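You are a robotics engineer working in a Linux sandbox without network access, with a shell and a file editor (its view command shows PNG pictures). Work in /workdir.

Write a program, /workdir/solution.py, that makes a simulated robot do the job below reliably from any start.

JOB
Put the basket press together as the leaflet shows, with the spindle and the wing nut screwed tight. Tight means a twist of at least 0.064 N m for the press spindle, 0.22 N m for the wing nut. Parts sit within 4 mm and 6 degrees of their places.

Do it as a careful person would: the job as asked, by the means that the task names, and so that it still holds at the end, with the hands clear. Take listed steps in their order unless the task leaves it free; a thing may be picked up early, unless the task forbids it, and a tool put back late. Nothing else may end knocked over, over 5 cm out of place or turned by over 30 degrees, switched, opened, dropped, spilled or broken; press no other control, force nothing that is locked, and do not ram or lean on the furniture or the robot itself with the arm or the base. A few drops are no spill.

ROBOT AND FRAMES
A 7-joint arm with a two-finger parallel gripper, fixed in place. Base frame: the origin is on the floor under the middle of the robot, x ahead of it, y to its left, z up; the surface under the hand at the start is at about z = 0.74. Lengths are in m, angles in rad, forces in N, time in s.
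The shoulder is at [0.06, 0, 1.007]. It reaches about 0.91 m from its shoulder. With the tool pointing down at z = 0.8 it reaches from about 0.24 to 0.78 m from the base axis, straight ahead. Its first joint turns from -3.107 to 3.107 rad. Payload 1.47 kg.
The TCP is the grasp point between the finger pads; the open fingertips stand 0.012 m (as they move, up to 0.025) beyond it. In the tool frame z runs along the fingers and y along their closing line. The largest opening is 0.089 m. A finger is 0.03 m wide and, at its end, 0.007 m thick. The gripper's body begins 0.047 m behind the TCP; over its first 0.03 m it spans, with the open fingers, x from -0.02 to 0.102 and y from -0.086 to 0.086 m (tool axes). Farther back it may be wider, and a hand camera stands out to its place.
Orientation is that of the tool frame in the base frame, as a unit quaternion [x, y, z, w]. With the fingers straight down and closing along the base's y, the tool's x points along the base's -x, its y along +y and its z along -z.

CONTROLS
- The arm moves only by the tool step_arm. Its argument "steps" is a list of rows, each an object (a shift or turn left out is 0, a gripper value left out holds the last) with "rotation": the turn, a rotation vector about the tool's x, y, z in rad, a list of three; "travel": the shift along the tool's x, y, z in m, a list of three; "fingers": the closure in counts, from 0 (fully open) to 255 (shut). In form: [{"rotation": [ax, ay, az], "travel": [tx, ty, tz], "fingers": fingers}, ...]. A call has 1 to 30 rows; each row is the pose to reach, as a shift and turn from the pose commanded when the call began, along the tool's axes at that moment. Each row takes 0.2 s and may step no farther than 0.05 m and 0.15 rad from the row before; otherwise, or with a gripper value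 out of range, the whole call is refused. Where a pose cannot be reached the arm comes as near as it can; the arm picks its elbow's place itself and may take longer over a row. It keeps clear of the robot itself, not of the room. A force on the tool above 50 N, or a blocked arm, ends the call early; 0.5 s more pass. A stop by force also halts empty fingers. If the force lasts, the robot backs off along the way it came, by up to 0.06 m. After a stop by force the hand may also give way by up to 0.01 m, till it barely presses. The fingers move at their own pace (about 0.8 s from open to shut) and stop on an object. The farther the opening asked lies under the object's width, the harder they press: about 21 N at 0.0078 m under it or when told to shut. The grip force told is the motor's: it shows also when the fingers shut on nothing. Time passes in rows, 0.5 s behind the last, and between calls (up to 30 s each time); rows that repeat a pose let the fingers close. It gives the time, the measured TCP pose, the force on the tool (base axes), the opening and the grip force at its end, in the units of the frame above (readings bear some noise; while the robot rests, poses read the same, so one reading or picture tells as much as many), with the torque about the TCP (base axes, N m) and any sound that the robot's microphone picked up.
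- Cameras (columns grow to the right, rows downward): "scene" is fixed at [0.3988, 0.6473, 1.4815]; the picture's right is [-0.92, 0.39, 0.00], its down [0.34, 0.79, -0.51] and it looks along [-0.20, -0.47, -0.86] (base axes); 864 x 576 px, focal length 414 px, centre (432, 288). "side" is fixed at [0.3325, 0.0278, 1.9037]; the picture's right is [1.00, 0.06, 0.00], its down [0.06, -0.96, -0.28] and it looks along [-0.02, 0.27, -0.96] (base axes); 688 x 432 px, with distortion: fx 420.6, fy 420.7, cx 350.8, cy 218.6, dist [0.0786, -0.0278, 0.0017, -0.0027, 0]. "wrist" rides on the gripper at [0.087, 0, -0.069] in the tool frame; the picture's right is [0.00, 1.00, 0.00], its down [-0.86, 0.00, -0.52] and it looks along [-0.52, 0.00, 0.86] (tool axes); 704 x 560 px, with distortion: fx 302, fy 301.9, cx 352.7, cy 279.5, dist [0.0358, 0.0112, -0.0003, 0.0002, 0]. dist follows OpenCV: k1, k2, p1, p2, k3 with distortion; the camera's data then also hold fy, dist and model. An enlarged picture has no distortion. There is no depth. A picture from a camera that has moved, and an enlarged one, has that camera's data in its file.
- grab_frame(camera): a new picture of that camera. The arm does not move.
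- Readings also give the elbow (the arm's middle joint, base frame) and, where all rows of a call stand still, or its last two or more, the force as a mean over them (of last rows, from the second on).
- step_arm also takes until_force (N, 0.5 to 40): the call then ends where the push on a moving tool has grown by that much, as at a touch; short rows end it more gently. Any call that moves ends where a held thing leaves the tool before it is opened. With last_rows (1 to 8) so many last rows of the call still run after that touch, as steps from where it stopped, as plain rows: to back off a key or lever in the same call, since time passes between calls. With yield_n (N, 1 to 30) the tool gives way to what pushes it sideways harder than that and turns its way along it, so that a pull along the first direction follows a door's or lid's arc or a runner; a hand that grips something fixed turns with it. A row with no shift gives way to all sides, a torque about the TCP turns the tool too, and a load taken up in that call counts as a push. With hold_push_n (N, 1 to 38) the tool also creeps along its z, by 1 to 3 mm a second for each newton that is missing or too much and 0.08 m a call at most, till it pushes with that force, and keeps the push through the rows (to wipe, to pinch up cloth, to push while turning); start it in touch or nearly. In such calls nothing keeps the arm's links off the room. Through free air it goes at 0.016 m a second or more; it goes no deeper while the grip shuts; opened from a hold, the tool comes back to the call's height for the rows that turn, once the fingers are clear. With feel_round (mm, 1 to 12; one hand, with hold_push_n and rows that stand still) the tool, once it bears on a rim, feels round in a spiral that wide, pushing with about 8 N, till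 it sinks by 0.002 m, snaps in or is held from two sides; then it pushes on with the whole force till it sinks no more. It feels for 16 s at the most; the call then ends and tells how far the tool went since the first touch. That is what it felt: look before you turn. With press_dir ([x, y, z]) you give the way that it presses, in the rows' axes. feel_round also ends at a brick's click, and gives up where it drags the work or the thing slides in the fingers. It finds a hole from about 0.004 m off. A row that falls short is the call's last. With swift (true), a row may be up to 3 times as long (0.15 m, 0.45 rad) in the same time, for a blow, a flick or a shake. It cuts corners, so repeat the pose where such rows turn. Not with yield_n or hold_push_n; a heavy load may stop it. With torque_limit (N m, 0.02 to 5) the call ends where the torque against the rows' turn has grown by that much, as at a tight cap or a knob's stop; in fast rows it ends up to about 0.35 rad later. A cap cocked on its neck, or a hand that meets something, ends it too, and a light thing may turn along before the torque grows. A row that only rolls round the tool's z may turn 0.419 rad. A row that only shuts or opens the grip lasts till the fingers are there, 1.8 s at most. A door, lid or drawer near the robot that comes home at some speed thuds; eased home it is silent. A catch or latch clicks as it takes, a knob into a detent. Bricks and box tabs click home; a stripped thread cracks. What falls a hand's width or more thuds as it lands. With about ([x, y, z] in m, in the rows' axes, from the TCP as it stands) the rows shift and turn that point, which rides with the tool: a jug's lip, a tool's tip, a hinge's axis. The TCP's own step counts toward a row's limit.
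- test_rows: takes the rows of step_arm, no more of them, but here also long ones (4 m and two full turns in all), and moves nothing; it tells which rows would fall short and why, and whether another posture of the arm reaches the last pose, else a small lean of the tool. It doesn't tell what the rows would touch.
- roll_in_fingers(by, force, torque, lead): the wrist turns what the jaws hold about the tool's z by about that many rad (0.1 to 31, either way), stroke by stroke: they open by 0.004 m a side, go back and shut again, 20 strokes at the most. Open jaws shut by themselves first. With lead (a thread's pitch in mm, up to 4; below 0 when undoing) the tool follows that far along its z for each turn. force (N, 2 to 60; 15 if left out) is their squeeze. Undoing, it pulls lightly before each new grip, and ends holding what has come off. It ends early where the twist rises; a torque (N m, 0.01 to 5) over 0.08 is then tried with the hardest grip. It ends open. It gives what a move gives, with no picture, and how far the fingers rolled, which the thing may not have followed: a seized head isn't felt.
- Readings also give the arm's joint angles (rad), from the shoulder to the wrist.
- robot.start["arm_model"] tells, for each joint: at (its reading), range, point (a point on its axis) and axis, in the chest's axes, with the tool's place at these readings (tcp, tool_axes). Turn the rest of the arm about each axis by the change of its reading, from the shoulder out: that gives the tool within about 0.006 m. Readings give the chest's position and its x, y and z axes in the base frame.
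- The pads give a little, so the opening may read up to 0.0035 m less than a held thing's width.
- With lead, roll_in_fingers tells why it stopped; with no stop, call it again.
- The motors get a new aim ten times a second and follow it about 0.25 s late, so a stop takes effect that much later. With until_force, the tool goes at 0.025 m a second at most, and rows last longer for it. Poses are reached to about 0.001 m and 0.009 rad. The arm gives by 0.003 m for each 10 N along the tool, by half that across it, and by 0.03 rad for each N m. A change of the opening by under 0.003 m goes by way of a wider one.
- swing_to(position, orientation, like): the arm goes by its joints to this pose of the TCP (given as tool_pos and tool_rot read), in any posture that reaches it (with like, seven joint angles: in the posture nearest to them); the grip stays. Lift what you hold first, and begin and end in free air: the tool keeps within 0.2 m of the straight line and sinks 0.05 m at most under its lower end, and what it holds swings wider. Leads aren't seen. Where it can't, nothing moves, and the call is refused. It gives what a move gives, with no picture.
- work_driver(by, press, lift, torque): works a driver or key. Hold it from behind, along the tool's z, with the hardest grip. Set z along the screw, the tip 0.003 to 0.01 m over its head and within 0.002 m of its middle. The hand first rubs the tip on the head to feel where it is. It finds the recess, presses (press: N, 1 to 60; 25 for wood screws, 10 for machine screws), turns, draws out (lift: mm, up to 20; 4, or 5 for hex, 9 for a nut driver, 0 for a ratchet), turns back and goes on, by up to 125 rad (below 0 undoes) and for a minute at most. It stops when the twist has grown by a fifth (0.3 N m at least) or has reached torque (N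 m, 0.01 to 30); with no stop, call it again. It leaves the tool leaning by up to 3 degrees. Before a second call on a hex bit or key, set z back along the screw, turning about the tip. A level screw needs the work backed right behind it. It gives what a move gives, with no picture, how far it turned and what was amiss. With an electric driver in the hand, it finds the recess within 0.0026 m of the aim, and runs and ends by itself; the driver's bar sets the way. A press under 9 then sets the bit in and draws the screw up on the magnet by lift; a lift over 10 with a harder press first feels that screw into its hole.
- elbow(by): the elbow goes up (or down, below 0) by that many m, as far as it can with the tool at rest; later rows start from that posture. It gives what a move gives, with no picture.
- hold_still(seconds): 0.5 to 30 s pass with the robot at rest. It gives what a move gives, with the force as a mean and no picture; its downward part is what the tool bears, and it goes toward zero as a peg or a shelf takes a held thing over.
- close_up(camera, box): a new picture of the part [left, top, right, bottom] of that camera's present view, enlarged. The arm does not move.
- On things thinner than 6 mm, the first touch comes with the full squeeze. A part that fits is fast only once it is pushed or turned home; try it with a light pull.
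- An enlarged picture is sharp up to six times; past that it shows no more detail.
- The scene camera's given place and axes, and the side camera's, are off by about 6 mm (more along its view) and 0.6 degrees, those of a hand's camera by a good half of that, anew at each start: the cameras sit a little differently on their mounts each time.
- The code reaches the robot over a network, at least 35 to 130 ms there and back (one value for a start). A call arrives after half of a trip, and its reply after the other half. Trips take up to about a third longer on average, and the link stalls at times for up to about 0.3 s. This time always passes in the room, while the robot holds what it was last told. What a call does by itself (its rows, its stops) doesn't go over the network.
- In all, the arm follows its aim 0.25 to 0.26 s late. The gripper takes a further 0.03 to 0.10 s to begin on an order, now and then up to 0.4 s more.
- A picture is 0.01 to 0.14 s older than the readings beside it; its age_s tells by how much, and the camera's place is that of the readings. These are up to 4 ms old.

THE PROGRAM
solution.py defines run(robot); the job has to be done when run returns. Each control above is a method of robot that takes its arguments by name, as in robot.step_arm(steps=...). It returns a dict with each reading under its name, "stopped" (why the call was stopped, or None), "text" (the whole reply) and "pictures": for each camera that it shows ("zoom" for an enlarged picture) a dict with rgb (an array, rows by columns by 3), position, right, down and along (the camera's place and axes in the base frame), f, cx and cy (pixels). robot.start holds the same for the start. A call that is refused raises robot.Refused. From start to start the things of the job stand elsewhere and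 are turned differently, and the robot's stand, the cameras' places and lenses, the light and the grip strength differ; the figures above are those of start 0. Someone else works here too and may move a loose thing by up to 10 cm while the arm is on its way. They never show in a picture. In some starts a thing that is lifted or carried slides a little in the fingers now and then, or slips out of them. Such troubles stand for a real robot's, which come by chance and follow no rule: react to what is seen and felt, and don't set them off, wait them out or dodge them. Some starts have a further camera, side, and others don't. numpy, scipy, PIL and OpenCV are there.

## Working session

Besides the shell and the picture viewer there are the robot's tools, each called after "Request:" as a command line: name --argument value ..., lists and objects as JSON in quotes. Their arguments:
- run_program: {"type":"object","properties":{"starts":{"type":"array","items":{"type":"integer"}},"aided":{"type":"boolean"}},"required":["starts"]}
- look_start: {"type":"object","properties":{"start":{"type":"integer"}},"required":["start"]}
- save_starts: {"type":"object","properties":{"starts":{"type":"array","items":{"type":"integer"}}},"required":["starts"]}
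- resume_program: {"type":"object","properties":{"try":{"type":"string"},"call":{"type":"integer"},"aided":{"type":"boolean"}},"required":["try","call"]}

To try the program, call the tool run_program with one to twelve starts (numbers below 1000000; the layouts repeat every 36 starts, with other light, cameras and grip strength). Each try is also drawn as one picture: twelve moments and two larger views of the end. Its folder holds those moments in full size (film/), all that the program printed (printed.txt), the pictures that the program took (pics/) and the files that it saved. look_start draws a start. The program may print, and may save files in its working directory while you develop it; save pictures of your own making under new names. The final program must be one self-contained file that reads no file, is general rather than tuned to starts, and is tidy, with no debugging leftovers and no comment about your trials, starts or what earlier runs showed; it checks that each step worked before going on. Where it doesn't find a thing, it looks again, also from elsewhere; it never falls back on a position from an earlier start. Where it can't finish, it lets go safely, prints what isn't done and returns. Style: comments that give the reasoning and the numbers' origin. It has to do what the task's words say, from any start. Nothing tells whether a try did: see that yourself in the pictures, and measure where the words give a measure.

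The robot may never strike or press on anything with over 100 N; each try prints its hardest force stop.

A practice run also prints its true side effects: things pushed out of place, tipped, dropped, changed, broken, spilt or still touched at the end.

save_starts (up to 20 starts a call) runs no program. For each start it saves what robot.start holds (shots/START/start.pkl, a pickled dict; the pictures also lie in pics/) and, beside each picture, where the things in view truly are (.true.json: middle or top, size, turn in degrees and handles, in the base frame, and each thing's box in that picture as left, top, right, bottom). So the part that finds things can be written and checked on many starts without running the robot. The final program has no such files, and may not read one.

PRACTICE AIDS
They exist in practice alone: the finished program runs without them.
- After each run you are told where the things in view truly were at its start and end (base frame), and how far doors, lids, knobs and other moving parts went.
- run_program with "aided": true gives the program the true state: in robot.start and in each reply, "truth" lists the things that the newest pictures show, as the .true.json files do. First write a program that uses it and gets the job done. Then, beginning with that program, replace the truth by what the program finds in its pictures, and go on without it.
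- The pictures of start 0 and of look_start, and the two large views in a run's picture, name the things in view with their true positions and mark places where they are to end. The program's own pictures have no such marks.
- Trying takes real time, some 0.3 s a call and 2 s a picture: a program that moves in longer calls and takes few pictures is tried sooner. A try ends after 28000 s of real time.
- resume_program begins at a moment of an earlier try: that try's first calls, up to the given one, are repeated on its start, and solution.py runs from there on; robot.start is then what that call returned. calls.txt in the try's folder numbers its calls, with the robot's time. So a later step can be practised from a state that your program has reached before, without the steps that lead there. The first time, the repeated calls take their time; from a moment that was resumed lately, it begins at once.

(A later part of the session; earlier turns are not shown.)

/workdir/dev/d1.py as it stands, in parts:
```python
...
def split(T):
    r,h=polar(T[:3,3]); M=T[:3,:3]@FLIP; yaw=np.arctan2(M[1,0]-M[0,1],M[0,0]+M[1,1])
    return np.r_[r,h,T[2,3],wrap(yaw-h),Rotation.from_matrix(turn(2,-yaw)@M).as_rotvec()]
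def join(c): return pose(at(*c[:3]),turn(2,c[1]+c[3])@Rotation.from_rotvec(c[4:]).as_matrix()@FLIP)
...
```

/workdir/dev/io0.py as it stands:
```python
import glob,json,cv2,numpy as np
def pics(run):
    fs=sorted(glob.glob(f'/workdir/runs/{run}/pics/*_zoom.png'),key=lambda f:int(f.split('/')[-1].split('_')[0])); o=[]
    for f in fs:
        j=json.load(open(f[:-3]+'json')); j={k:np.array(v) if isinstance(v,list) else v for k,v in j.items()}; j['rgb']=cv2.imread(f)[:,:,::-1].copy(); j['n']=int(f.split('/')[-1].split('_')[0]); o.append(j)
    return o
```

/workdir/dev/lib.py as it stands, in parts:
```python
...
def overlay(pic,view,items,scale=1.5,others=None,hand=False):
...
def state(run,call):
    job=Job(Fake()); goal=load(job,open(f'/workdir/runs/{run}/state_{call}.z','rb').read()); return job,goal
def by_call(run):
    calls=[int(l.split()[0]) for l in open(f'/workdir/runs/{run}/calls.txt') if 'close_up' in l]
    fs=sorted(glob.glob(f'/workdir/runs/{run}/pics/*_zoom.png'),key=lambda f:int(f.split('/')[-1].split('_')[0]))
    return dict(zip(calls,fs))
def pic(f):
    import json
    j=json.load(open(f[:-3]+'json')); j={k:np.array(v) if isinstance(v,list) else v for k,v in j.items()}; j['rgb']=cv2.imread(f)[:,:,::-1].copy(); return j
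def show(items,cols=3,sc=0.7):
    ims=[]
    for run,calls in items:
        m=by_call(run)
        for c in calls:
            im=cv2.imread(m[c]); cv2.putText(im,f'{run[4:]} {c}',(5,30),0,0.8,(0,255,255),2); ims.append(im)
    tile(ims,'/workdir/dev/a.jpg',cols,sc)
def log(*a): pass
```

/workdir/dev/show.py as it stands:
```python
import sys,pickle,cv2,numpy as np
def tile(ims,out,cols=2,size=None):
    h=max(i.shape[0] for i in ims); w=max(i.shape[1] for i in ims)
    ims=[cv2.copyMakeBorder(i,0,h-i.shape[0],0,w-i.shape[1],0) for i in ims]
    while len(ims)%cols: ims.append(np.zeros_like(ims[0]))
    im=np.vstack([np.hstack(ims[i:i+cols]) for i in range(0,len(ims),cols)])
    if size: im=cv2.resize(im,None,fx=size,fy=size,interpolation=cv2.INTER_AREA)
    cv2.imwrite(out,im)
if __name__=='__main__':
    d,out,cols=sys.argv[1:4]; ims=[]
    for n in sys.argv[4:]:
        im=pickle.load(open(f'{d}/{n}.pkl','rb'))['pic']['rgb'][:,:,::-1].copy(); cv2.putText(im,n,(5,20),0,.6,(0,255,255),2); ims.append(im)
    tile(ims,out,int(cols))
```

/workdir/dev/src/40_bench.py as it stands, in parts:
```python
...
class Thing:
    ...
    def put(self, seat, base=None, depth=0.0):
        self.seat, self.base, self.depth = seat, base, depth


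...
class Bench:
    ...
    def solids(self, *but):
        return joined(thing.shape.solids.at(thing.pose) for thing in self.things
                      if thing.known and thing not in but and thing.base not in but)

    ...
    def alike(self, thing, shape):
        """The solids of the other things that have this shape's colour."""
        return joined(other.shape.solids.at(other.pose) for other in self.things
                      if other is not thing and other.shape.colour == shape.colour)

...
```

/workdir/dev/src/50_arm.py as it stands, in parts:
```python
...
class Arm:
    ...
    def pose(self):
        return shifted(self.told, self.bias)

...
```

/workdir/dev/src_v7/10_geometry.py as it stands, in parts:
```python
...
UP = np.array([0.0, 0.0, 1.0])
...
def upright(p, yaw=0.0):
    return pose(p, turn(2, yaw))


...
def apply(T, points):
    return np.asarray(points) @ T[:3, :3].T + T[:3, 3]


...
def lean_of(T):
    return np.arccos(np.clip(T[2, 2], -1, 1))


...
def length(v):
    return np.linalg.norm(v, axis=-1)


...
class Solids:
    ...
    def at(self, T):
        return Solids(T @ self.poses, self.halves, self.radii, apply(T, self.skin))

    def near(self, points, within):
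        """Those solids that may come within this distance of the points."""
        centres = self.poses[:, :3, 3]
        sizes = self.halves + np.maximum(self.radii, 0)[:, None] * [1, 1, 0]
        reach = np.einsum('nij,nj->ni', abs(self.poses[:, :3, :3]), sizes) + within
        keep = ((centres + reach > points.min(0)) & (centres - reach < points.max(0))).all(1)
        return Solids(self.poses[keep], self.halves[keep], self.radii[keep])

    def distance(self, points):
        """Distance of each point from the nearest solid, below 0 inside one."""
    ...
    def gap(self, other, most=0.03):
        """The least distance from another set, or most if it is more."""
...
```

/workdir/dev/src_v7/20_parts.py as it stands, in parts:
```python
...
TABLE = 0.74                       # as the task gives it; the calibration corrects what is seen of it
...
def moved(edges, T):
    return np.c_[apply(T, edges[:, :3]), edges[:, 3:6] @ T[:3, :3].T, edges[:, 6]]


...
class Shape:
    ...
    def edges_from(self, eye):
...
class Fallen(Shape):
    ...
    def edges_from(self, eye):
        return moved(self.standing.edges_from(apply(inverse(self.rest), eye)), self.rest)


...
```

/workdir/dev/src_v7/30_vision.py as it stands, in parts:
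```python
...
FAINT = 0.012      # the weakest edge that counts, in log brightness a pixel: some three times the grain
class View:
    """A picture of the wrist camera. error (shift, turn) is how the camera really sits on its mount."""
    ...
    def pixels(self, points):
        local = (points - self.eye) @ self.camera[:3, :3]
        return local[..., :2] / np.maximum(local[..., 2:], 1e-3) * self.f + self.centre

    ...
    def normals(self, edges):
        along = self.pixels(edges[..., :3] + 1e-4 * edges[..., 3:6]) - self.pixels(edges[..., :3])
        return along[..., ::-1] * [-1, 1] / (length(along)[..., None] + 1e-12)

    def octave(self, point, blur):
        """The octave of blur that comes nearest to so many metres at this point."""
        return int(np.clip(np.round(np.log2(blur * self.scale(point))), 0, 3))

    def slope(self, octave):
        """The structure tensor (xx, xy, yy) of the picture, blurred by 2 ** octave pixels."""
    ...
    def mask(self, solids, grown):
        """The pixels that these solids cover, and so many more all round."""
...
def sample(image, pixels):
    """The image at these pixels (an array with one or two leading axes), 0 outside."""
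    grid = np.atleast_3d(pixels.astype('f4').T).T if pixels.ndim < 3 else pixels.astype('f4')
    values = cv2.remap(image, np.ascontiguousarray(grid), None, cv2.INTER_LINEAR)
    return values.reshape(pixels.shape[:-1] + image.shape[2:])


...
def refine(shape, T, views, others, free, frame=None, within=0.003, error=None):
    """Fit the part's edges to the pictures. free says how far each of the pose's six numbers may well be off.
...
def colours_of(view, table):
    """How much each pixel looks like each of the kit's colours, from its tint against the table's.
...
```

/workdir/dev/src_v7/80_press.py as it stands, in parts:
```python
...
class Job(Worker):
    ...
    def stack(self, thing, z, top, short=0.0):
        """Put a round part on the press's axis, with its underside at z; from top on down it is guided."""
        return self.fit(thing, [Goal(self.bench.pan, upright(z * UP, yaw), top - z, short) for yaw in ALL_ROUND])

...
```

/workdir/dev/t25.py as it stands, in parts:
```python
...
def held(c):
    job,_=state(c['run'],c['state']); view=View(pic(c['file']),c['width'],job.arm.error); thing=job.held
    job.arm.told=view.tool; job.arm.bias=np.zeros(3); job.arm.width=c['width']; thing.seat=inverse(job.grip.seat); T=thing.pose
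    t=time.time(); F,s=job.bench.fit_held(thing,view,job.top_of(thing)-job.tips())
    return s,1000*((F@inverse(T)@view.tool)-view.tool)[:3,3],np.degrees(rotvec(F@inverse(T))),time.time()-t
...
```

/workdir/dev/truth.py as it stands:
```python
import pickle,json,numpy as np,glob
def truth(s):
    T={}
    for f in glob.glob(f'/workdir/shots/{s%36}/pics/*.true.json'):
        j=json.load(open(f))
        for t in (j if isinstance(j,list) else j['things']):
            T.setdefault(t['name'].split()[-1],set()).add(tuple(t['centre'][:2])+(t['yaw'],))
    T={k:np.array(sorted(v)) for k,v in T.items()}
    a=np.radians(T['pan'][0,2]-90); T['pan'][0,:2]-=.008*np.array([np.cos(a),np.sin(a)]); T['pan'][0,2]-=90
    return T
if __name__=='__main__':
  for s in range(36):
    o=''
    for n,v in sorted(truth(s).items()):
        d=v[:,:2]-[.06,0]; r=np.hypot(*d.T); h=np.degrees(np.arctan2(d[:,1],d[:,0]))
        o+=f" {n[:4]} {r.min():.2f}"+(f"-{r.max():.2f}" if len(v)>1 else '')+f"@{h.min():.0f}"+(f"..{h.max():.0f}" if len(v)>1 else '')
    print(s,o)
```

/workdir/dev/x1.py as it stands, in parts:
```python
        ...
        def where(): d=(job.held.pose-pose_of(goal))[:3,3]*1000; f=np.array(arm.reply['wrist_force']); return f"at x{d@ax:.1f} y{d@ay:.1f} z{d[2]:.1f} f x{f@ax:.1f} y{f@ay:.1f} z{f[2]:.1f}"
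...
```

```bash
cd /workdir/dev; cat > t42.py <<'E'
from lib import *
import re
# picture after each lost drop: first overview after the mishap
def after(run,call,k=3):
    m=by_call(run); cs=[c for c in sorted(m) if c>call]; return cs[k]
items=[('039_start192',647,2),('039_start194',456,1),('039_start195',67,2),('039_start196',108,2),('039_start196',1141,0),('039_start197',245,1),('039_start197',444,1),('039_start198',156,1),('039_start198',242,1),('039_start200',473,1),('039_start201',85,1),('039_start201',164,1)]
show([(r,[after(r,c,k)]) for r,c,k in items],4,0.68)
E
python3 t42.py; grep DROP ../runs/039_start199/log.txt; grep DROP ../runs/039_start196/log.txt
```

```text
[30 54] DROP drain disc 2 [ 0.573 -0.1    0.802] from pan 0.31
[200 307] DROP stave 3 [0.352 0.427 0.887] from pan 0.33
[379 623] DROP stave 4 [0.443 0.441 0.87 ] from pan 0.28
[399 650] DROP stave 1 [0.338 0.526 0.834] from pan 0.41
[733 1120] DROP follower 6 [0.506 0.057 0.836] from pan 0.18
[83 156] DROP stave 25 [ 0.57  -0.183  0.899] from pan 0.08
[108 197] DROP stave 13 [ 0.564 -0.215  0.924] from pan 0.05
[425 761] DROP stave 11 [0.496 0.003 0.869] from pan 0.25
[1141 1892] DROP hoop 12 [ 0.546 -0.214  0.93 ] from pan 0.04
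```

View /workdir/dev/a.jpg

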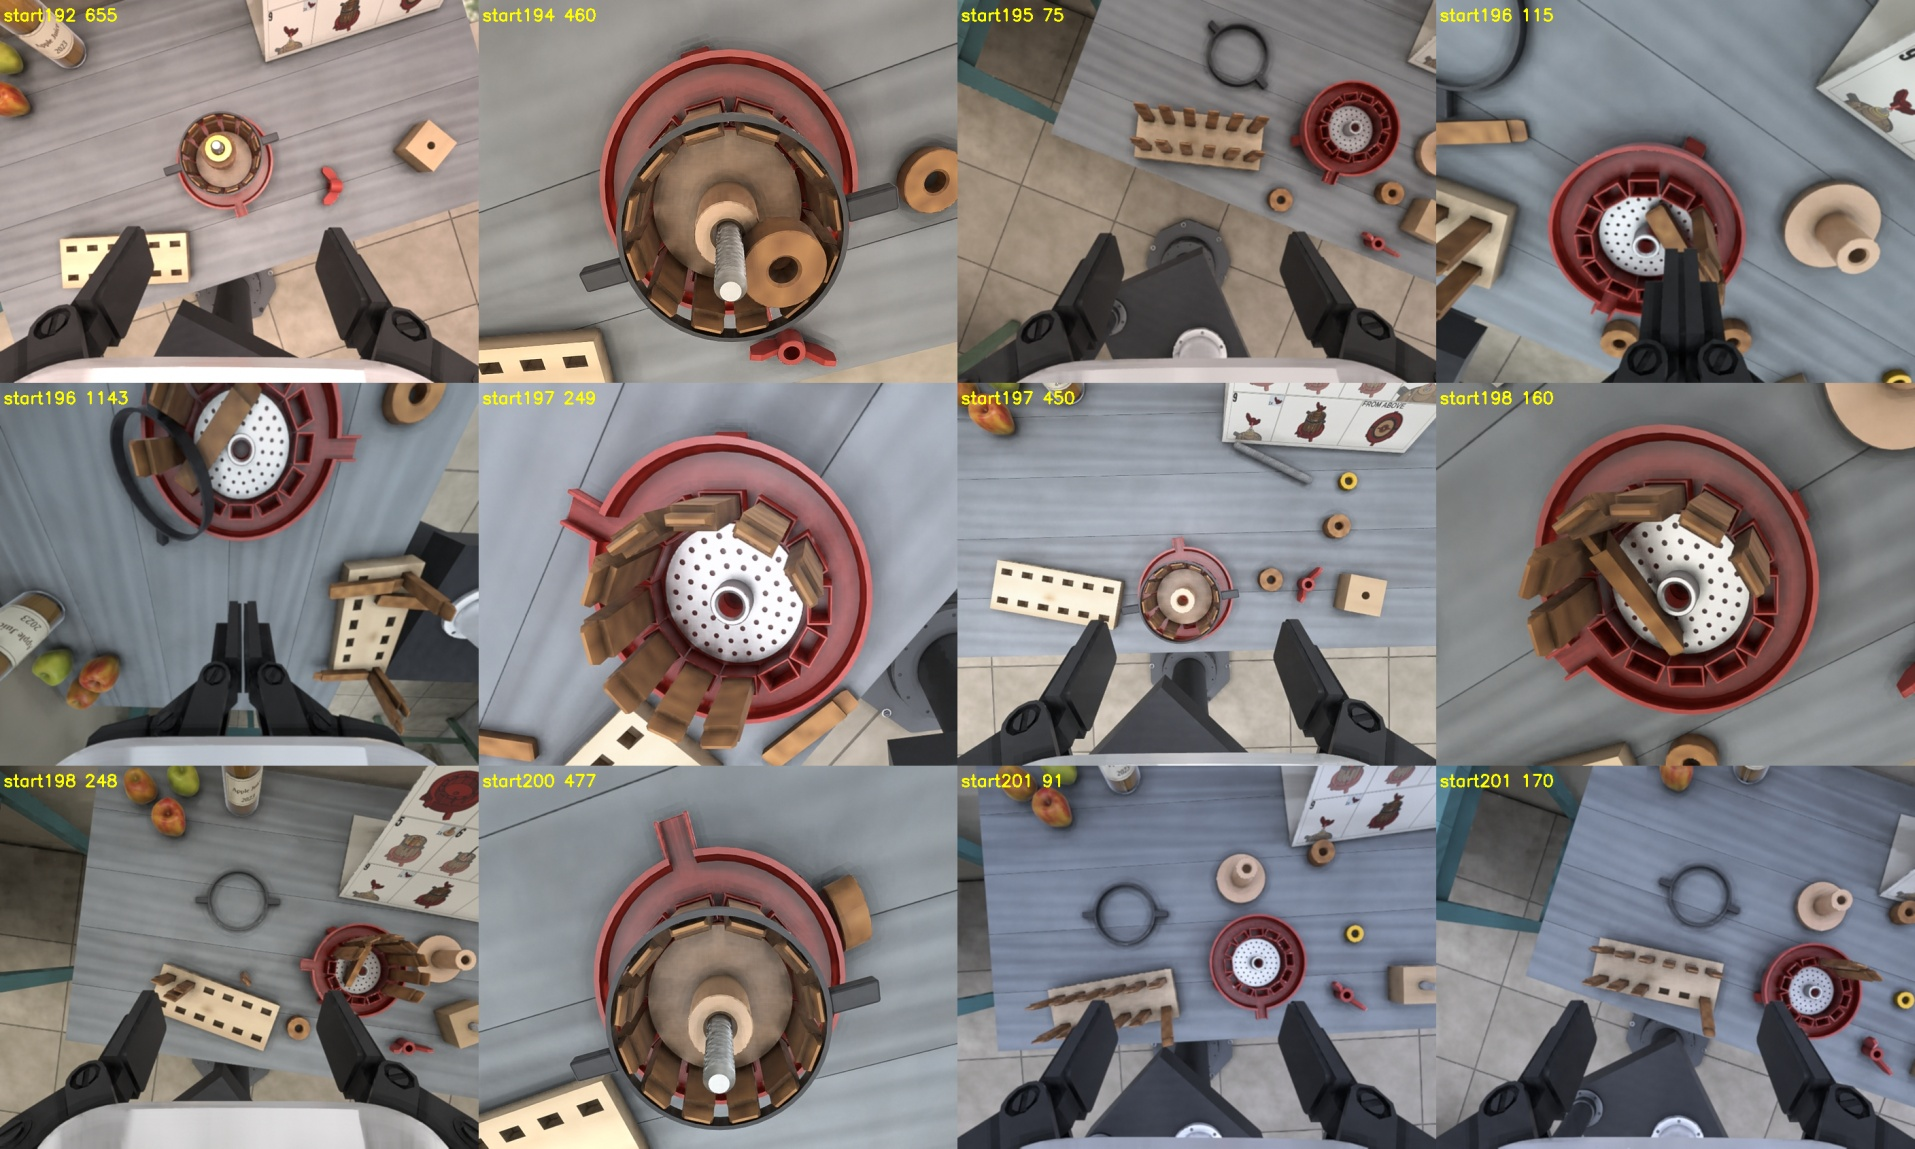

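```bash
cd /workdir; ls runs | cut -c1-3 | uniq -c | tr '\n' ' '; echo; grep -l "DROP" runs/*/log.txt | cut -c6-8 | uniq | tr '\n' ' '; echo; for f in runs/*/log.txt; do grep -q DROP $f && continue; grep -A0 -H -E "MISHAP.*(left the hand|left the fingers|held thing|slipped|leaves|no longer|doesn't sit|lost)" $f | cut -c6-190; done | head -60
```

```text
      1 002       1 004       1 005       1 006       2 007       1 008       1 009       1 010       1 012      12 013       1 014       1 015       4 016      10 017      12 018       1 019      12 020      12 021       4 022       4 023       6 024       6 025      12 026       1 027       1 028       1 029       1 030       1 031       1 032       1 033       1 034       6 035      12 036       1 037       1 038      12 039 
022 023 024 025 035 039 
017_start20/log.txt:[27 53] MISHAP drain disc stopped in row 8: the held thing left the tool; the commanded pose is now the measured one 15.90 [0.685 0.105 0.877] [1.1, 2.2, 0.3]

017_start20/log.txt:[41 71] MISHAP drain disc stopped in row 7: the held thing left the tool; the commanded pose is now the measured one 16.10 [0.709 0.094 0.878] [0.9, 1.6, 0.4]
017_start24/log.txt:[296 508] MISHAP follower stopped in row 9: the held thing left the tool; the commanded pose is now the measured one 29.60 [0.586 0.358 1.006] [-0.8, 1.3, -0.2]
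018_start28/log.txt:[314 528] MISHAP the follower stopped in row 7: the held thing left the tool 29.30 [ 0.554 -0.481  1.015] [0.2, 2.0, 1.4]
018_start29/log.txt:[368 699] MISHAP the lower block stopped in row 7: the held thing left the tool 39.40 [ 0.509 -0.039  1.013] [0.4, 4.3, 1.6]
018_start32/log.txt:[442 816] MISHAP the wing nut the wing nut doesn't sit in the fingers as it was taken 29.40 [0.558 0.38  1.034] [-0.8, -0.4, -2.0]

018_start32/log.txt:[447 819] MISHAP the wing nut the wing nut doesn't sit in the fingers as it was taken 29.40 [0.561 0.376 1.036] [-0.1, -0.6, -1.1]

018_start32/log.txt:[452 821] MISHAP the wing nut the wing nut doesn't sit in the fingers as it was taken 29.40 [0.56  0.377 1.035] [0.4, -0.2, -2.4]

018_start32/log.txt:[475 851] MISHAP the wing nut the wing nut doesn't sit in the fingers as it was taken 30.00 [0.567 0.382 1.032] [0.8, -0.3, -2.0]

018_start32/log.txt:[480 854] MISHAP the wing nut the wing nut doesn't sit in the fingers as it was taken 30.00 [0.564 0.381 1.032] [0.3, 0.1, -1.7]

018_start32/log.txt:[485 857] MISHAP the wing nut the wing nut doesn't sit in the fingers as it was taken 30.00 [0.566 0.383 1.03 ] [0.4, 0.1, -2.5]
018_start35/log.txt:[66 111] MISHAP stave 2 stopped in row 21: the held thing left the tool 0.00 [ 0.522 -0.121  1.   ] [-0.5, -0.2, -1.3]

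018_start35/log.txt:[314 523] MISHAP the hoop stopped in row 4: the held thing left the tool 1.30 [ 0.523 -0.319  0.927] [-0.1, 0.0, -0.1]
018_start9/log.txt:[28 51] MISHAP the drain disc stopped in row 8: the held thing left the tool 15.80 [0.775 0.136 0.878] [1.3, 1.7, 0.5]
020_start41/log.txt:[296 515] MISHAP the follower stopped in row 8: the held thing left the tool 29.70 [0.731 0.134 1.012] [0.0, 2.6, 0.8]

020_start41/log.txt:[408 780] MISHAP the washer stopped in row 7: the held thing left the tool 25.20 [0.555 0.043 1.012] [-0.5, 4.3, 1.3]
020_start44/log.txt:[351 679] MISHAP the lower block stopped in row 13: the held thing left the tool 40.00 [ 0.597 -0.185  1.026] [1.8, 3.9, 1.2]
021_start39/log.txt:[393 776] MISHAP the upper block stopped in row 12: the held thing left the tool 40.40 [0.683 0.192 0.908] [0.0, 1.6, 1.4]
021_start61/log.txt:[364 726] MISHAP the upper block stopped in row 19: the held thing left the tool 40.50 [0.483 0.357 0.974] [-0.4, 0.1, 2.0]
021_start62/log.txt:[140 246] MISHAP stave 6 stopped in row 11: the held thing left the tool 0.20 [0.49  0.135 0.994] [1.0, -3.9, -0.4]

021_start62/log.txt:[408 767] MISHAP the washer stopped in row 9: the held thing left the tool 25.30 [ 0.599 -0.004  0.956] [-0.3, 1.2, 1.7]
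021_start71/log.txt:[256 452] MISHAP stave 12 the stave doesn't sit in the fingers as it was taken 0.00 [ 0.476 -0.199  1.024] [0.0, 0.1, 0.6]
026_start115/log.txt:[138 246] MISHAP stave 6 stopped in row 13: the held thing left the tool 0.10 [0.54  0.259 0.99 ] [0.3, -0.9, 0.2]

026_start115/log.txt:[265 460] MISHAP stave 12 stopped in row 8: the held thing left the tool 9.80 [0.442 0.297 0.871] [2.0, 1.2, 0.5]
026_start119/log.txt:[243 456] MISHAP stave 12 stopped in row 13: the held thing left the tool 0.00 [0.348 0.403 0.926] [2.0, -2.0, 2.3]
026_start121/log.txt:[371 718] MISHAP the upper block stopped in row 8: the held thing left the tool 39.80 [ 0.465 -0.616  0.833] [1.0, 0.2, -0.8]
026_start122/log.txt:[400 766] MISHAP the wing nut stopped in row 7: the held thing left the tool 18.00 [0.41  0.149 0.913] [0.6, -0.2, -0.3]
036_start180/log.txt:[318 550] MISHAP the spindle stopped in row 15: the held thing left the tool 4.10 [0.422 0.384 1.094] [-2.3, 2.3, -0.7]
036_start187/log.txt:[67 118] MISHAP stave 2 stopped in row 12: the held thing left the tool 0.20 [0.369 0.247 0.97 ] [-0.5, -0.7, -1.7]

036_start187/log.txt:[345 595] MISHAP the follower stopped in row 11: the held thing left the tool 29.60 [0.647 0.182 1.009] [-0.4, 0.4, 0.2]
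036_start188/log.txt:[187 327] MISHAP stave 9 stopped in row 19: the held thing left the tool 0.00 [ 0.524 -0.037  1.003] [-0.2, 0.2, -0.3]
```

```bash
cd /workdir/dev; cp -r src src_v8; nproc; free -g | head -2; sed -n 108,140p ../runs/039_start196/calls.txt | cut -c1-150; cat > cases.py <<'E'
from lib import *
import re,os
def cases(runs):
    out=[]
    for d in sorted(sum((glob.glob(f'/workdir/runs/{r}') for r in runs),[])):
        run=d.split('/')[-1]; L=[l for l in open(d+'/log.txt') if l.startswith('[')]
        for i,l in enumerate(L):
            if 'MISHAP' in l and ('on purpose' in l or 'left the tool' in l):
                c=int(l[1:].split()[0])
                e=next((m for m in L[i+1:] if ' found ' in m or 'LOST' in m or ' take ' in m),L[-1]); ce=int(e[1:].split()[0])
                if not os.path.exists(f'{d}/state_{c}.z'): continue
                m=by_call(run); calls=[k for k in sorted(m) if c+2<k<=ce]
                out.append((run,c,calls,e.strip()))
    return out
def views_of(run,job,calls):
    m=by_call(run); vs=[]; w=0.089
    return [View(pic(m[k]),w,job.arm.error) for k in calls]
if __name__=='__main__':
    for run,c,calls,e in cases(['039_*','036_start188','035_start163']):
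        job,_=state(run,c); vs=views_of(run,job,calls)
        print(run,c,job.held and job.held.name,[(k,round(v.eye[2],2)) for k,v in zip(calls,vs) if v.eye[2]<1.19],e[:50])
E
python3 cases.py
```

```text
2
               total        used        free      shared  buff/cache   available
Mem:               3           0           3           0           0           3
108 196.9 s step_arm
109 197.1 s grab_frame
110 197.2 s close_up
111 198.8 s step_arm
112 200.1 s elbow
113 200.2 s close_up
114 204.7 s step_arm
115 204.8 s close_up
116 208.8 s step_arm
117 208.9 s close_up
118 210.8 s step_arm
119 213.9 s step_arm
120 214.0 s close_up
121 215.7 s step_arm
122 215.8 s close_up
123 219.2 s step_arm
124 219.3 s close_up
125 223.3 s step_arm
126 223.5 s close_up
127 227.9 s step_arm
128 228.0 s close_up
129 237.1 s step_arm
130 237.2 s close_up
131 242.0 s step_arm
132 242.1 s close_up
133 272.9 s step_arm
134 275.4 s step_arm
135 276.9 s step_arm
136 283.6 s step_arm
137 284.7 s step_arm
138 284.8 s close_up
139 289.5 s step_arm
140 290.3 s step_arm
035_start163 235 stave [] [243 433] found stave [0.466 0.119 0.74 ] 2.75 0.0
035_start163 351 spindle [(358, np.float64(0.94)), (362, np.float64(0.93))] [362 629] found spindle [ 0.472 -0.168  0.74 ] -1.
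035_start163 490 wing nut [(507, np.float64(1.08))] [511 968] take wing nut [ 0.624 -0.101  0.74 ] pic
036_start188 187 stave [(191, np.float64(1.1)), (193, np.float64(1.08)), (195, np.float64(1.08)), (207, np.float64(1.07)), (209, np.float64(1.07)), (211, np.float64(1.07)), (213, np.float64(1.07)), (215, np.float64(1.07)), (217, np.float64(1.07))] [217 404] aslant 0.02 0.23 -0.02 -0.01 [ 0.637 -0.
039_start192 123 stave [(127, np.float64(1.12)), (129, np.float64(1.08)), (131, np.float64(1.08)), (144, np.float64(1.07)), (146, np.float64(1.07))] [146 268] found stave [0.49  0.263 0.803] 1.17 0.0
039_start192 178 stave [(182, np.float64(1.12)), (184, np.float64(1.08)), (186, np.float64(1.07))] [191 367] found stave [0.277 0.176 0.74 ] -2.97 0.
039_start192 222 stave [(238, np.float64(1.07)), (240, np.float64(1.07))] [240 459] found stave [0.263 0.445 0.769] 0.16 0.0
039_start192 499 follower [] [505 954] found follower [0.859 0.071 0.74 ] 0.00 
039_start192 573 block [] [579 1163] found block [0.576 0.03  0.74 ] 0.00 0.
039_start192 647 wing nut [(663, np.float64(1.07)), (665, np.float64(1.07))] [665 1294] LOST the wing nut the wing nut is nowhe
039_start193 29 drain disc [] [35 61] found drain disc [ 0.472 -0.47   0.74 ] 0.
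039_start193 104 stave [(108, np.float64(1.13)), (110, np.float64(1.07)), (112, np.float64(1.07))] [117 186] found stave [ 0.636 -0.151  0.74 ] 0.72 
039_start193 165 stave [(181, np.float64(1.07)), (183, np.float64(1.07))] [183 311] found stave [ 0.499 -0.055  0.741] 0.57 
039_start193 214 stave [(218, np.float64(1.12)), (220, np.float64(1.08)), (222, np.float64(1.08))] [227 411] found stave [0.483 0.01  0.74 ] -1.32 0.
039_start193 557 block [] [563 1032] found block [ 0.514 -0.367  0.74 ] 0.00
039_start193 597 washer [] [603 1088] found washer [ 0.341 -0.497  0.74 ] 0.0
039_start193 634 wing nut [] [640 1141] found wing nut [ 0.428 -0.403  0.74 ] 0
039_start194 132 stave [(136, np.float64(1.13)), (138, np.float64(1.08)), (140, np.float64(1.08)), (153, np.float64(1.07)), (155, np.float64(1.08))] [155 267] found stave [0.456 0.33  0.786] 0.50 0.1
039_start194 258 stave [(262, np.float64(1.13)), (264, np.float64(1.08)), (266, np.float64(1.08))] [271 488] found stave [0.342 0.26  0.74 ] 0.66 0.0
039_start194 300 stave [] [308 551] found stave [0.34  0.388 0.74 ] -1.17 0.
039_start194 456 block [(460, np.float64(1.15)), (462, np.float64(1.14)), (464, np.float64(1.14)), (477, np.float64(1.07)), (479, np.float64(1.08))] [479 894] LOST the lower block the block is nowher
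039_start195 67 stave [(83, np.float64(1.07)), (85, np.float64(1.07)), (87, np.float64(1.07)), (89, np.float64(1.07)), (93, np.float64(1.08))] [93 207] LOST stave 1 the stave is nowhere to be s
039_start195 180 stave [(184, np.float64(1.12)), (186, np.float64(1.08)), (188, np.float64(1.08))] [193 399] found stave [0.444 0.386 0.74 ] 1.02 0.0
039_start195 224 stave [] [232 463] found stave [0.495 0.478 0.74 ] -2.60 0.
039_start195 645 follower [(649, np.float64(1.14))] [649 1547] take spindle [0.666 0.078 0.744] pick [
039_start195 702 block [] [708 1719] found block [0.428 0.29  0.74 ] 0.00 0.
039_start195 778 wing nut [] [784 1836] found wing nut [0.546 0.112 0.74 ] 2.32
039_start196 83 stave [(87, np.float64(1.13)), (89, np.float64(1.08)), (91, np.float64(1.08))] [96 174] found stave [ 0.507 -0.034  0.74 ] 2.17 0
039_start196 108 stave [(113, np.float64(1.13)), (115, np.float64(1.08)), (117, np.float64(1.08)), (130, np.float64(1.08)), (132, np.float64(1.07))] [132 242] found stave [ 0.531 -0.277  0.802] 1.12 
039_start196 425 stave [(441, np.float64(1.07)), (443, np.float64(1.08))] [443 794] found stave [0.559 0.045 0.75 ] 2.33 0.0
039_start196 1141 hoop [(1145, np.float64(1.08)), (1147, np.float64(1.13)), (1149, np.float64(1.12))] [1149 1903] take hoop [ 0.519 -0.242  0.879] pick 
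039_start197 44 stave [] [52 88] found stave [0.229 0.295 0.74 ] 2.17 0.01
039_start197 225 stave [] [233 400] found stave [0.262 0.622 0.74 ] -1.90 0.
039_start197 245 stave [(249, np.float64(1.12)), (251, np.float64(1.08)), (253, np.float64(1.08)), (266, np.float64(1.07)), (268, np.float64(1.07)), (272, np.float64(1.07)), (274, np.float64(1.07)), (276, np.float64(1.07))] [276 519] LOST stave 10 the stave is nowhere to be
039_start197 444 spindle [(452, np.float64(1.1)), (454, np.float64(1.1))] [454 806] found spindle [0.724 0.389 0.74 ] -1.28 
039_start198 156 stave [(160, np.float64(1.13)), (162, np.float64(1.08)), (164, np.float64(1.08)), (177, np.float64(1.07)), (179, np.float64(1.08)), (183, np.float64(1.08)), (187, np.float64(1.08))] [187 374] LOST stave 7 the stave is nowhere to be 
039_start198 220 stave [] [230 462] found stave [0.355 0.376 0.74 ] 1.70 0.1
039_start198 242 stave [(258, np.float64(1.07)), (260, np.float64(1.08)), (262, np.float64(1.08)), (264, np.float64(1.08))] [268 590] LOST stave 9 the stave is nowhere to be 
039_start199 30 drain disc [] [36 60] found drain disc [ 0.589 -0.112  0.74 ] 0.
039_start199 200 stave [(216, np.float64(1.07)), (218, np.float64(1.07)), (220, np.float64(1.07)), (222, np.float64(1.07)), (224, np.float64(1.07)), (226, np.float64(1.07))] [226 407] LOST stave 6 the stave is nowhere to be 
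039_start199 379 stave [] [387 630] found stave [0.52  0.416 0.74 ] 1.82 0.0
039_start199 399 stave [(415, np.float64(1.07)), (417, np.float64(1.07)), (419, np.float64(1.07)), (421, np.float64(1.07))] [421 713] found stave [0.383 0.433 0.767] 1.55 0.1
039_start199 733 follower [] [739 1126] found follower [0.498 0.051 0.74 ] 0.00
039_start200 30 drain disc [] [36 62] found drain disc [0.607 0.099 0.74 ] 0.00 
039_start200 83 stave [] [91 143] found stave [0.418 0.329 0.74 ] 0.91 0.11
039_start200 141 stave [] [149 245] found stave [0.399 0.393 0.74 ] 0.87 0.1
039_start200 294 stave [] [302 504] found stave [0.429 0.401 0.74 ] -2.08 0.
039_start200 384 follower [] [390 636] found follower [0.742 0.211 0.74 ] 0.00 
039_start200 473 block [(477, np.float64(1.15)), (479, np.float64(1.13)), (481, np.float64(1.13)), (494, np.float64(1.07)), (496, np.float64(1.07)), (498, np.float64(1.07)), (500, np.float64(1.07))] [500 899] LOST the lower block the block is nowher
039_start201 50 drain disc [] [56 90] found drain disc [0.664 0.171 0.74 ] 0.00 
039_start201 85 stave [(101, np.float64(1.07)), (103, np.float64(1.07)), (105, np.float64(1.07)), (107, np.float64(1.07))] [111 240] LOST stave 1 the stave is nowhere to be 
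039_start201 164 stave [(180, np.float64(1.07)), (182, np.float64(1.07)), (184, np.float64(1.07)), (186, np.float64(1.07))] [190 472] LOST stave 4 the stave is nowhere to be 
039_start201 316 stave [(332, np.float64(1.07)), (334, np.float64(1.07)), (336, np.float64(1.07)), (338, np.float64(1.07))] [338 797] found stave [0.41  0.258 0.791] 0.65 0.1
039_start201 372 hoop [(376, np.float64(1.08)), (378, np.float64(1.12)), (380, np.float64(1.12))] [380 894] take hoop [0.476 0.206 0.881] pick [ 0.4
039_start202 68 stave [(72, np.float64(1.12)), (74, np.float64(1.08)), (76, np.float64(1.08)), (89, np.float64(1.07)), (91, np.float64(1.07)), (93, np.float64(1.07)), (95, np.float64(1.07))] [95 194] found stave [0.629 0.334 0.786] 1.79 0.11
039_start202 276 stave [(280, np.float64(1.12)), (282, np.float64(1.08)), (284, np.float64(1.08))] [289 564] found stave [0.438 0.376 0.74 ] 0.47 0.0
039_start202 301 stave [(317, np.float64(1.07)), (319, np.float64(1.07))] [319 620] found stave [0.571 0.34  0.807] 0.28 0.0
039_start203 49 stave [(53, np.float64(1.04)), (55, np.float64(1.08)), (57, np.float64(1.08))] [62 103] found stave [0.664 0.057 0.74 ] 1.56 0.01
039_start203 93 stave [(97, np.float64(1.12)), (99, np.float64(1.08)), (101, np.float64(1.08))] [106 169] found stave [0.663 0.231 0.74 ] -2.02 0.
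039_start203 137 stave [(153, np.float64(1.07)), (155, np.float64(1.07)), (157, np.float64(1.07)), (159, np.float64(1.07)), (161, np.float64(1.08)), (163, np.float64(1.07))] [163 331] LOST stave 3 the stave is nowhere to be 
039_start203 496 spindle [(504, np.float64(1.04)), (506, np.float64(0.93))] [506 890] found spindle [ 0.503 -0.192  0.74 ] -1.
039_start203 625 block [(629, np.float64(1.15)), (631, np.float64(1.15)), (633, np.float64(1.15))] [633 1162] take block [0.5   0.048 0.905] pick [ 0
```

```bash
cd /workdir/dev; cat > t43.py <<'E'
from lib import *
show([('039_start193',[181]),('039_start194',[153]),('039_start197',[266,272]),('039_start198',[258]),('039_start199',[216,419]),('039_start201',[336,378]),('039_start202',[93]),('039_start203',[153,631])],4,0.68)
E
python3 t43.py
```

```text
(no output)
```

View /workdir/dev/a.jpg

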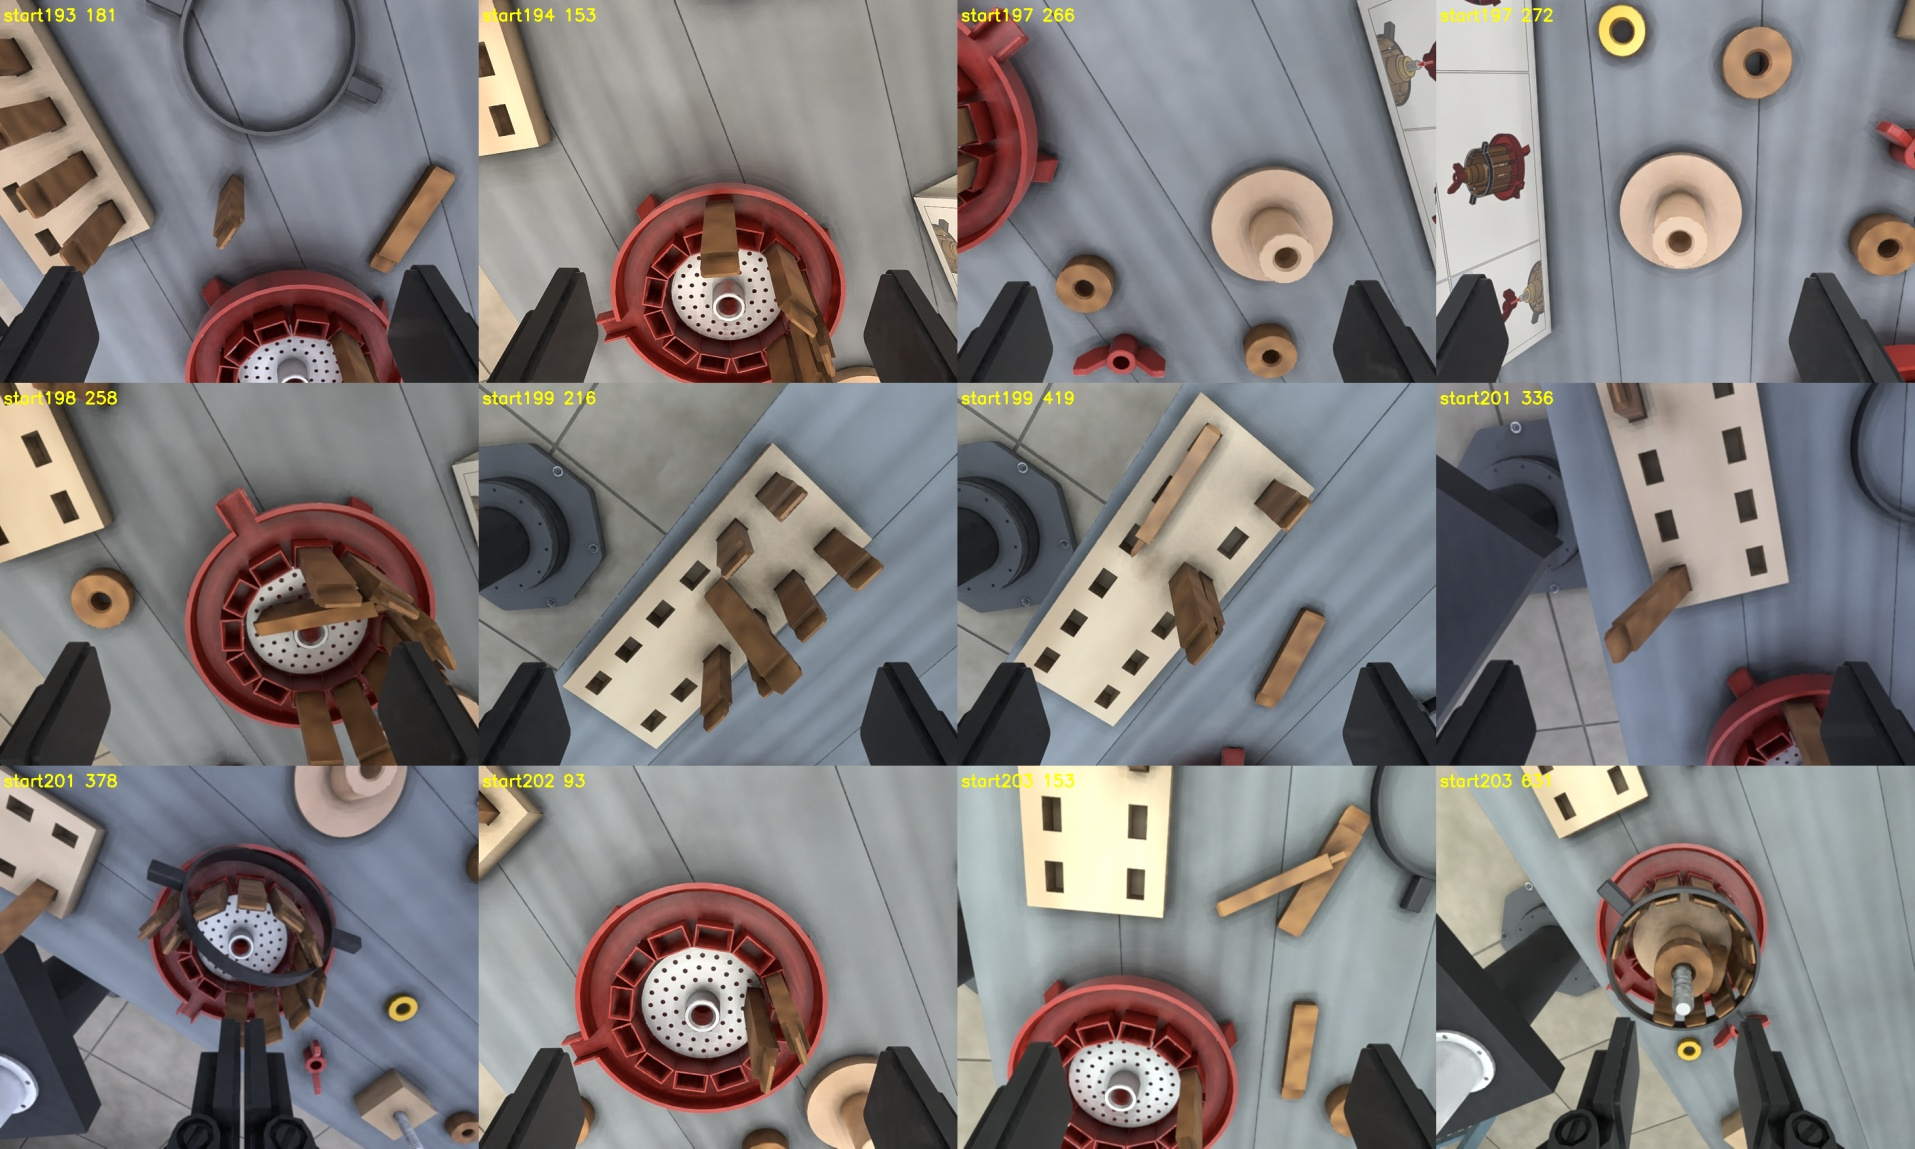

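```bash
cd /workdir/dev; cat > t44.py <<'E'
from cases import *
GRAIN = 0.004

def stain(views, table, colour, alike, others, point):
    axes = [middle + np.arange(-reach, reach, GRAIN) for middle, reach in zip((*point[:2], TABLE + 0.11), (0.13, 0.13, 0.122))]
    grid = np.stack(np.meshgrid(*axes, indexing='ij'), -1)
    volume = 0
    for view in views:
        colours = colours_of(view, table)
        seen = colours['seen'] * ~view.mask(alike, 2)
        values = sample((colours[colour] - 0.5) * seen, view.pixels(grid.reshape(len(grid), -1, 3))).reshape(grid.shape[:3])
        volume = volume + np.where(values < 0, 2 * values, values) * 2 / len(views)
    gaps = np.array([np.minimum(others.near(slab, 0).distance(slab), slab[:, 2] - TABLE) for slab in grid.reshape(len(grid), -1, 3)])
    return grid, np.where(gaps.reshape(volume.shape) < -0.001, -2, volume)

def agree(view, edges, octave):
    xx, xy, yy = np.moveaxis(sample(view.slope(octave), view.pixels(edges[..., :3])), -1, 0)
    x, y = np.moveaxis(view.normals(edges), -1, 0)
    return (2 * (x * x * xx + 2 * x * y * xy + y * y * yy) - xx - yy) / (xx + yy + (2 * FAINT) ** 2)

def guesses(shape, views, grid, volume, seed=0, W=1.0):
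    random = np.random.default_rng(seed)
    body = random.uniform(shape.solids.skin.min(0), shape.solids.skin.max(0), (5000, 3))
    body = body[shape.solids.distance(body) < 0][:48]
    middle = shape.height / 2 * UP
    body = body - middle
    edges = random.permutation(shape.edges_from(np.array([0.3, 0.2, 0.1])))[:100]
    edges = moved(edges, pose(-middle))
    def score(R, p, blur):
        M = R.as_matrix().transpose(0, 2, 1)
        cells = (body @ M + p[:, None] - grid[0, 0, 0]) / GRAIN
        total = map_coordinates(volume, cells.T, order=1, cval=-2).mean(0)
        if blur:
            posed = np.dstack([edges[:, :3] @ M + p[:, None], edges[:, 3:6] @ M])
            total = total + W * np.mean([agree(view, posed, view.octave(p[0], blur)).mean(1) for view in views], 0)
        return total
    weights = np.maximum(volume.ravel(), 0) ** 3
    N = 60000
    R = Rotation.from_quat(random.normal(size=(N, 4)))
    p = random.choice(grid.reshape(-1, 3), N, p=weights / weights.sum()) - R.apply(random.choice(body, N))
    for count, step, blur in ((N, 0, 0), (3000, 0.006, 0), (1000, 0.004, 0.003), (400, 0.002, 0.0015), (150, 0.001, 0.001)):
        R, p = R[:count], p[:count]
        best = score(R, p, blur)
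        for _ in range(20 if step else 0):
            size = step * random.uniform(0, 1.5, (count, 1))
            lever = np.maximum([length(np.cross(axis, body)).max() for axis in np.eye(3)], 0.005)
            R2, p2 = R * Rotation.from_rotvec(size * random.normal(size=(count, 3)) / lever), p + size * random.normal(size=(count, 3)) * 0.7
            new = score(R2, p2, blur)
            better = (new > best)[:, None]
            R, p, best = Rotation.from_quat(np.where(better, R2.as_quat(), R.as_quat())), np.where(better, p2, p), np.maximum(new, best)
        order = np.argsort(-best); R, p, best = R[order], p[order], best[order]
    found = []
    for M, q, s in zip(R.as_matrix(), p, best):
        T = pose(q, M)
        if all(length(q - U[:3, 3]) > 0.005 or abs(np.diag(M.T @ U[:3, :3]))[0 if shape.period else 2:].min() < 0.96 for U, _ in found):
            found.append((T, s))
    return [(T @ pose(-middle), s) for T, s in found[:8]]

CASES=[('039_start192',123,[144,146]),('039_start192',222,[238,240]),('039_start192',647,[663,665]),('039_start193',165,[181,183]),('039_start194',132,[153,155]),
('039_start194',456,[460,462,464]),('039_start195',67,[83,85]),('039_start196',108,[130,132]),('039_start196',425,[441,443]),('039_start196',1141,[1145,1147,1149]),
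('039_start198',156,[177,179]),('039_start199',200,[216,218]),('039_start200',473,[494,496]),('039_start201',85,[101,103]),('039_start201',316,[332,334]),('039_start201',372,[376,378,380]),
('039_start202',68,[89,91]),('039_start203',137,[153,155]),('039_start203',625,[629,631,633]),('036_start188',187,[191,193,195]),('039_start199',733,[])]
if __name__=='__main__':
  ims=[]
  sel=[int(a) for a in sys.argv[1:]] or range(20)
  for k in sel:
    run,c,calls=CASES[k]
    job,_=state(run,c); b=job.bench; thing=job.held; thing.put(upright((*thing.pose[:2,3],TABLE))) if 0 else thing.put(upright((5,5,TABLE))); m=by_call(run)
    shut=lambda k: 0.089 if any(l.split()[0]==str(j) for j in range(c+6,k) for l in []) else None
    width=0.089 if calls[0]>c+12 else max(0,job.grip.width-0.012)
    ps=[pic(m[j]) for j in calls]; vs=[View(p,width,job.arm.error) for p in ps]
    # point: where the views' middles meet
    A=sum(np.eye(3)-np.outer(d,d) for d in [ (lambda r:r/length(r))(v.camera[:3,:3]@np.r_[(v.size/2-v.centre)/v.f,1]) for v in vs[-2:]])
    B=sum((np.eye(3)-np.outer(d,d))@v.eye for v in vs[-2:] for d in [(lambda r:r/length(r))(v.camera[:3,:3]@np.r_[(v.size/2-v.centre)/v.f,1])])
    point=np.linalg.solve(A,B); shape=thing.shape.standing; others=b.solids(thing)
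    t0=time.time(); grid,vol=stain(vs,b.tint,shape.colour,b.alike(thing,shape),others,point); t1=time.time()
    G=guesses(shape,vs,grid,vol); t2=time.time(); res=[]
    for T,s in G:
        T,sup=refine(shape,T,vs,others,[0.003]*3+[0.1,0.1,0.1*bool(shape.period)],T@pose(shape.height/2*UP))
        so=shape.solids.at(T); gap=min(others.gap(so),so.skin[:,2].min()-TABLE); res.append((sup+s,sup,s,gap,T))
    print(k,run,thing.name,f't {t1-t0:.0f} {t2-t1:.0f} {time.time()-t2:.0f}',' | '.join(f'{r[1]:.2f} {r[2]:.2f} {1000*r[3]:.0f} {np.degrees(lean_of(r[4])):.0f}' for r in sorted(res,key=lambda r:-r[0])[:5]),flush=True)
    T=max(res,key=lambda r:r[0])[4]
    im=overlay(ps[-1],vs[-1],[(shape,T)],1.5,others); u=(vs[-1].pixels(apply(T,shape.height/2*UP))*1.5).astype(int); u=np.clip(u,230,[1056-230,840-230])
    im=im[u[1]-230:u[1]+230,u[0]-230:u[0]+230].copy(); cv2.putText(im,str(k),(5,30),0,1,(0,255,255),2); ims.append(im)
  tile(ims,'a.jpg',5,0.82)
E
python3 t44.py
```

```text
0 039_start192 stave t 0 2 0 0.78 1.51 -1 76 | 0.62 1.44 -3 77 | 0.58 1.35 -1 98 | 0.45 1.37 0 78 | 0.41 1.32 -3 99
1 039_start192 stave t 0 1 0 0.75 1.39 -1 62 | 0.74 1.26 -0 62 | 0.49 1.19 -0 63 | 0.47 1.19 -0 116 | 0.43 1.20 -1 118
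2 039_start192 wing nut t 0 2 0 0.75 1.54 -1 90 | 0.52 1.52 -2 74 | 0.58 1.45 -2 103 | 0.53 1.38 -2 103 | 0.49 1.37 -1 74
3 039_start193 stave t 0 2 0 0.71 1.06 1 0 | 0.53 1.06 -7 178 | 0.60 0.98 -11 180 | 0.54 1.04 -7 178 | 0.51 0.98 7 1
4 039_start194 stave t 0 2 0 0.71 1.16 2 0 | 0.65 1.12 -4 180 | 0.71 1.01 2 0 | 0.52 1.08 2 5 | 0.55 0.96 -4 178
5 039_start194 block t 0 2 0 0.82 0.74 -0 8 | 0.60 0.76 -2 10 | 0.61 0.70 -8 150 | 0.61 0.67 -2 18 | 0.52 0.68 -2 24
6 039_start195 stave t 0 2 0 0.47 1.01 -4 5 | 0.48 0.99 -5 1 | 0.43 1.04 -4 6 | 0.44 1.03 -1 10 | 0.42 1.00 1 13
7 039_start196 stave t 0 2 0 0.60 1.40 -1 111 | 0.55 1.34 2 118 | 0.34 1.30 -3 148 | 0.37 1.26 -1 122 | 0.34 1.29 -6 160
8 039_start196 stave t 0 2 0 0.70 1.49 -1 105 | 0.69 1.41 -0 105 | 0.69 1.42 -1 105 | 0.58 1.43 -2 106 | 0.67 1.31 -4 72
9 039_start196 hoop t 0 2 1 0.77 0.87 -1 145 | 0.72 0.84 -3 144 | 0.77 0.60 -1 36 | 0.67 0.49 -4 144 | 0.62 0.38 -2 35
10 039_start198 stave t 0 2 0 0.75 0.92 -1 66 | 0.42 0.95 -3 57 | 0.40 0.93 -2 56 | 0.40 0.83 -5 62 | 0.34 0.83 -6 128
11 039_start199 stave t 0 2 0 0.55 1.14 -6 28 | 0.49 1.09 -5 28 | 0.46 1.07 -6 150 | 0.37 1.05 -5 25 | 0.30 0.98 -2 23
12 039_start200 block t 0 1 0 0.81 1.18 0 91 | 0.65 1.25 1 84 | 0.44 1.31 3 79
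13 039_start201 stave t 0 2 0 0.72 1.38 -7 26 | 0.53 1.34 -4 26 | 0.40 1.27 -10 157 | 0.39 1.24 -2 24 | 0.44 1.17 -6 26
14 039_start201 stave t 0 2 0 0.47 0.70 -1 177 | 0.41 0.75 2 173 | 0.43 0.72 1 178 | 0.49 0.64 -7 177 | 0.44 0.66 0 10
15 039_start201 hoop t 0 2 1 0.72 0.45 -2 124 | 0.21 0.02 -3 93 | 0.19 -0.12 -9 93 | 0.14 -0.12 -6 93 | 0.11 -0.11 -6 95
16 039_start202 stave t 0 2 0 0.46 0.84 -3 175 | 0.47 0.80 -0 3 | 0.33 0.83 1 5 | 0.28 0.81 -1 171 | 0.26 0.79 5 7
17 039_start203 stave t 0 2 0 0.61 1.22 0 82 | 0.56 1.08 1 78 | 0.47 0.92 0 82 | 0.46 0.88 -0 98 | 0.35 0.85 4 77
18 039_start203 block t 0 2 0 0.68 0.98 -1 93 | 0.67 0.95 -1 93 | 0.40 0.96 -4 101 | 0.32 0.92 -1 96 | 0.31 0.90 -2 100
19 036_start188 stave t 0 2 0 0.28 0.66 1 4 | 0.41 0.51 3 3 | 0.36 0.53 1 179 | 0.27 0.63 7 7 | 0.33 0.52 2 5
```

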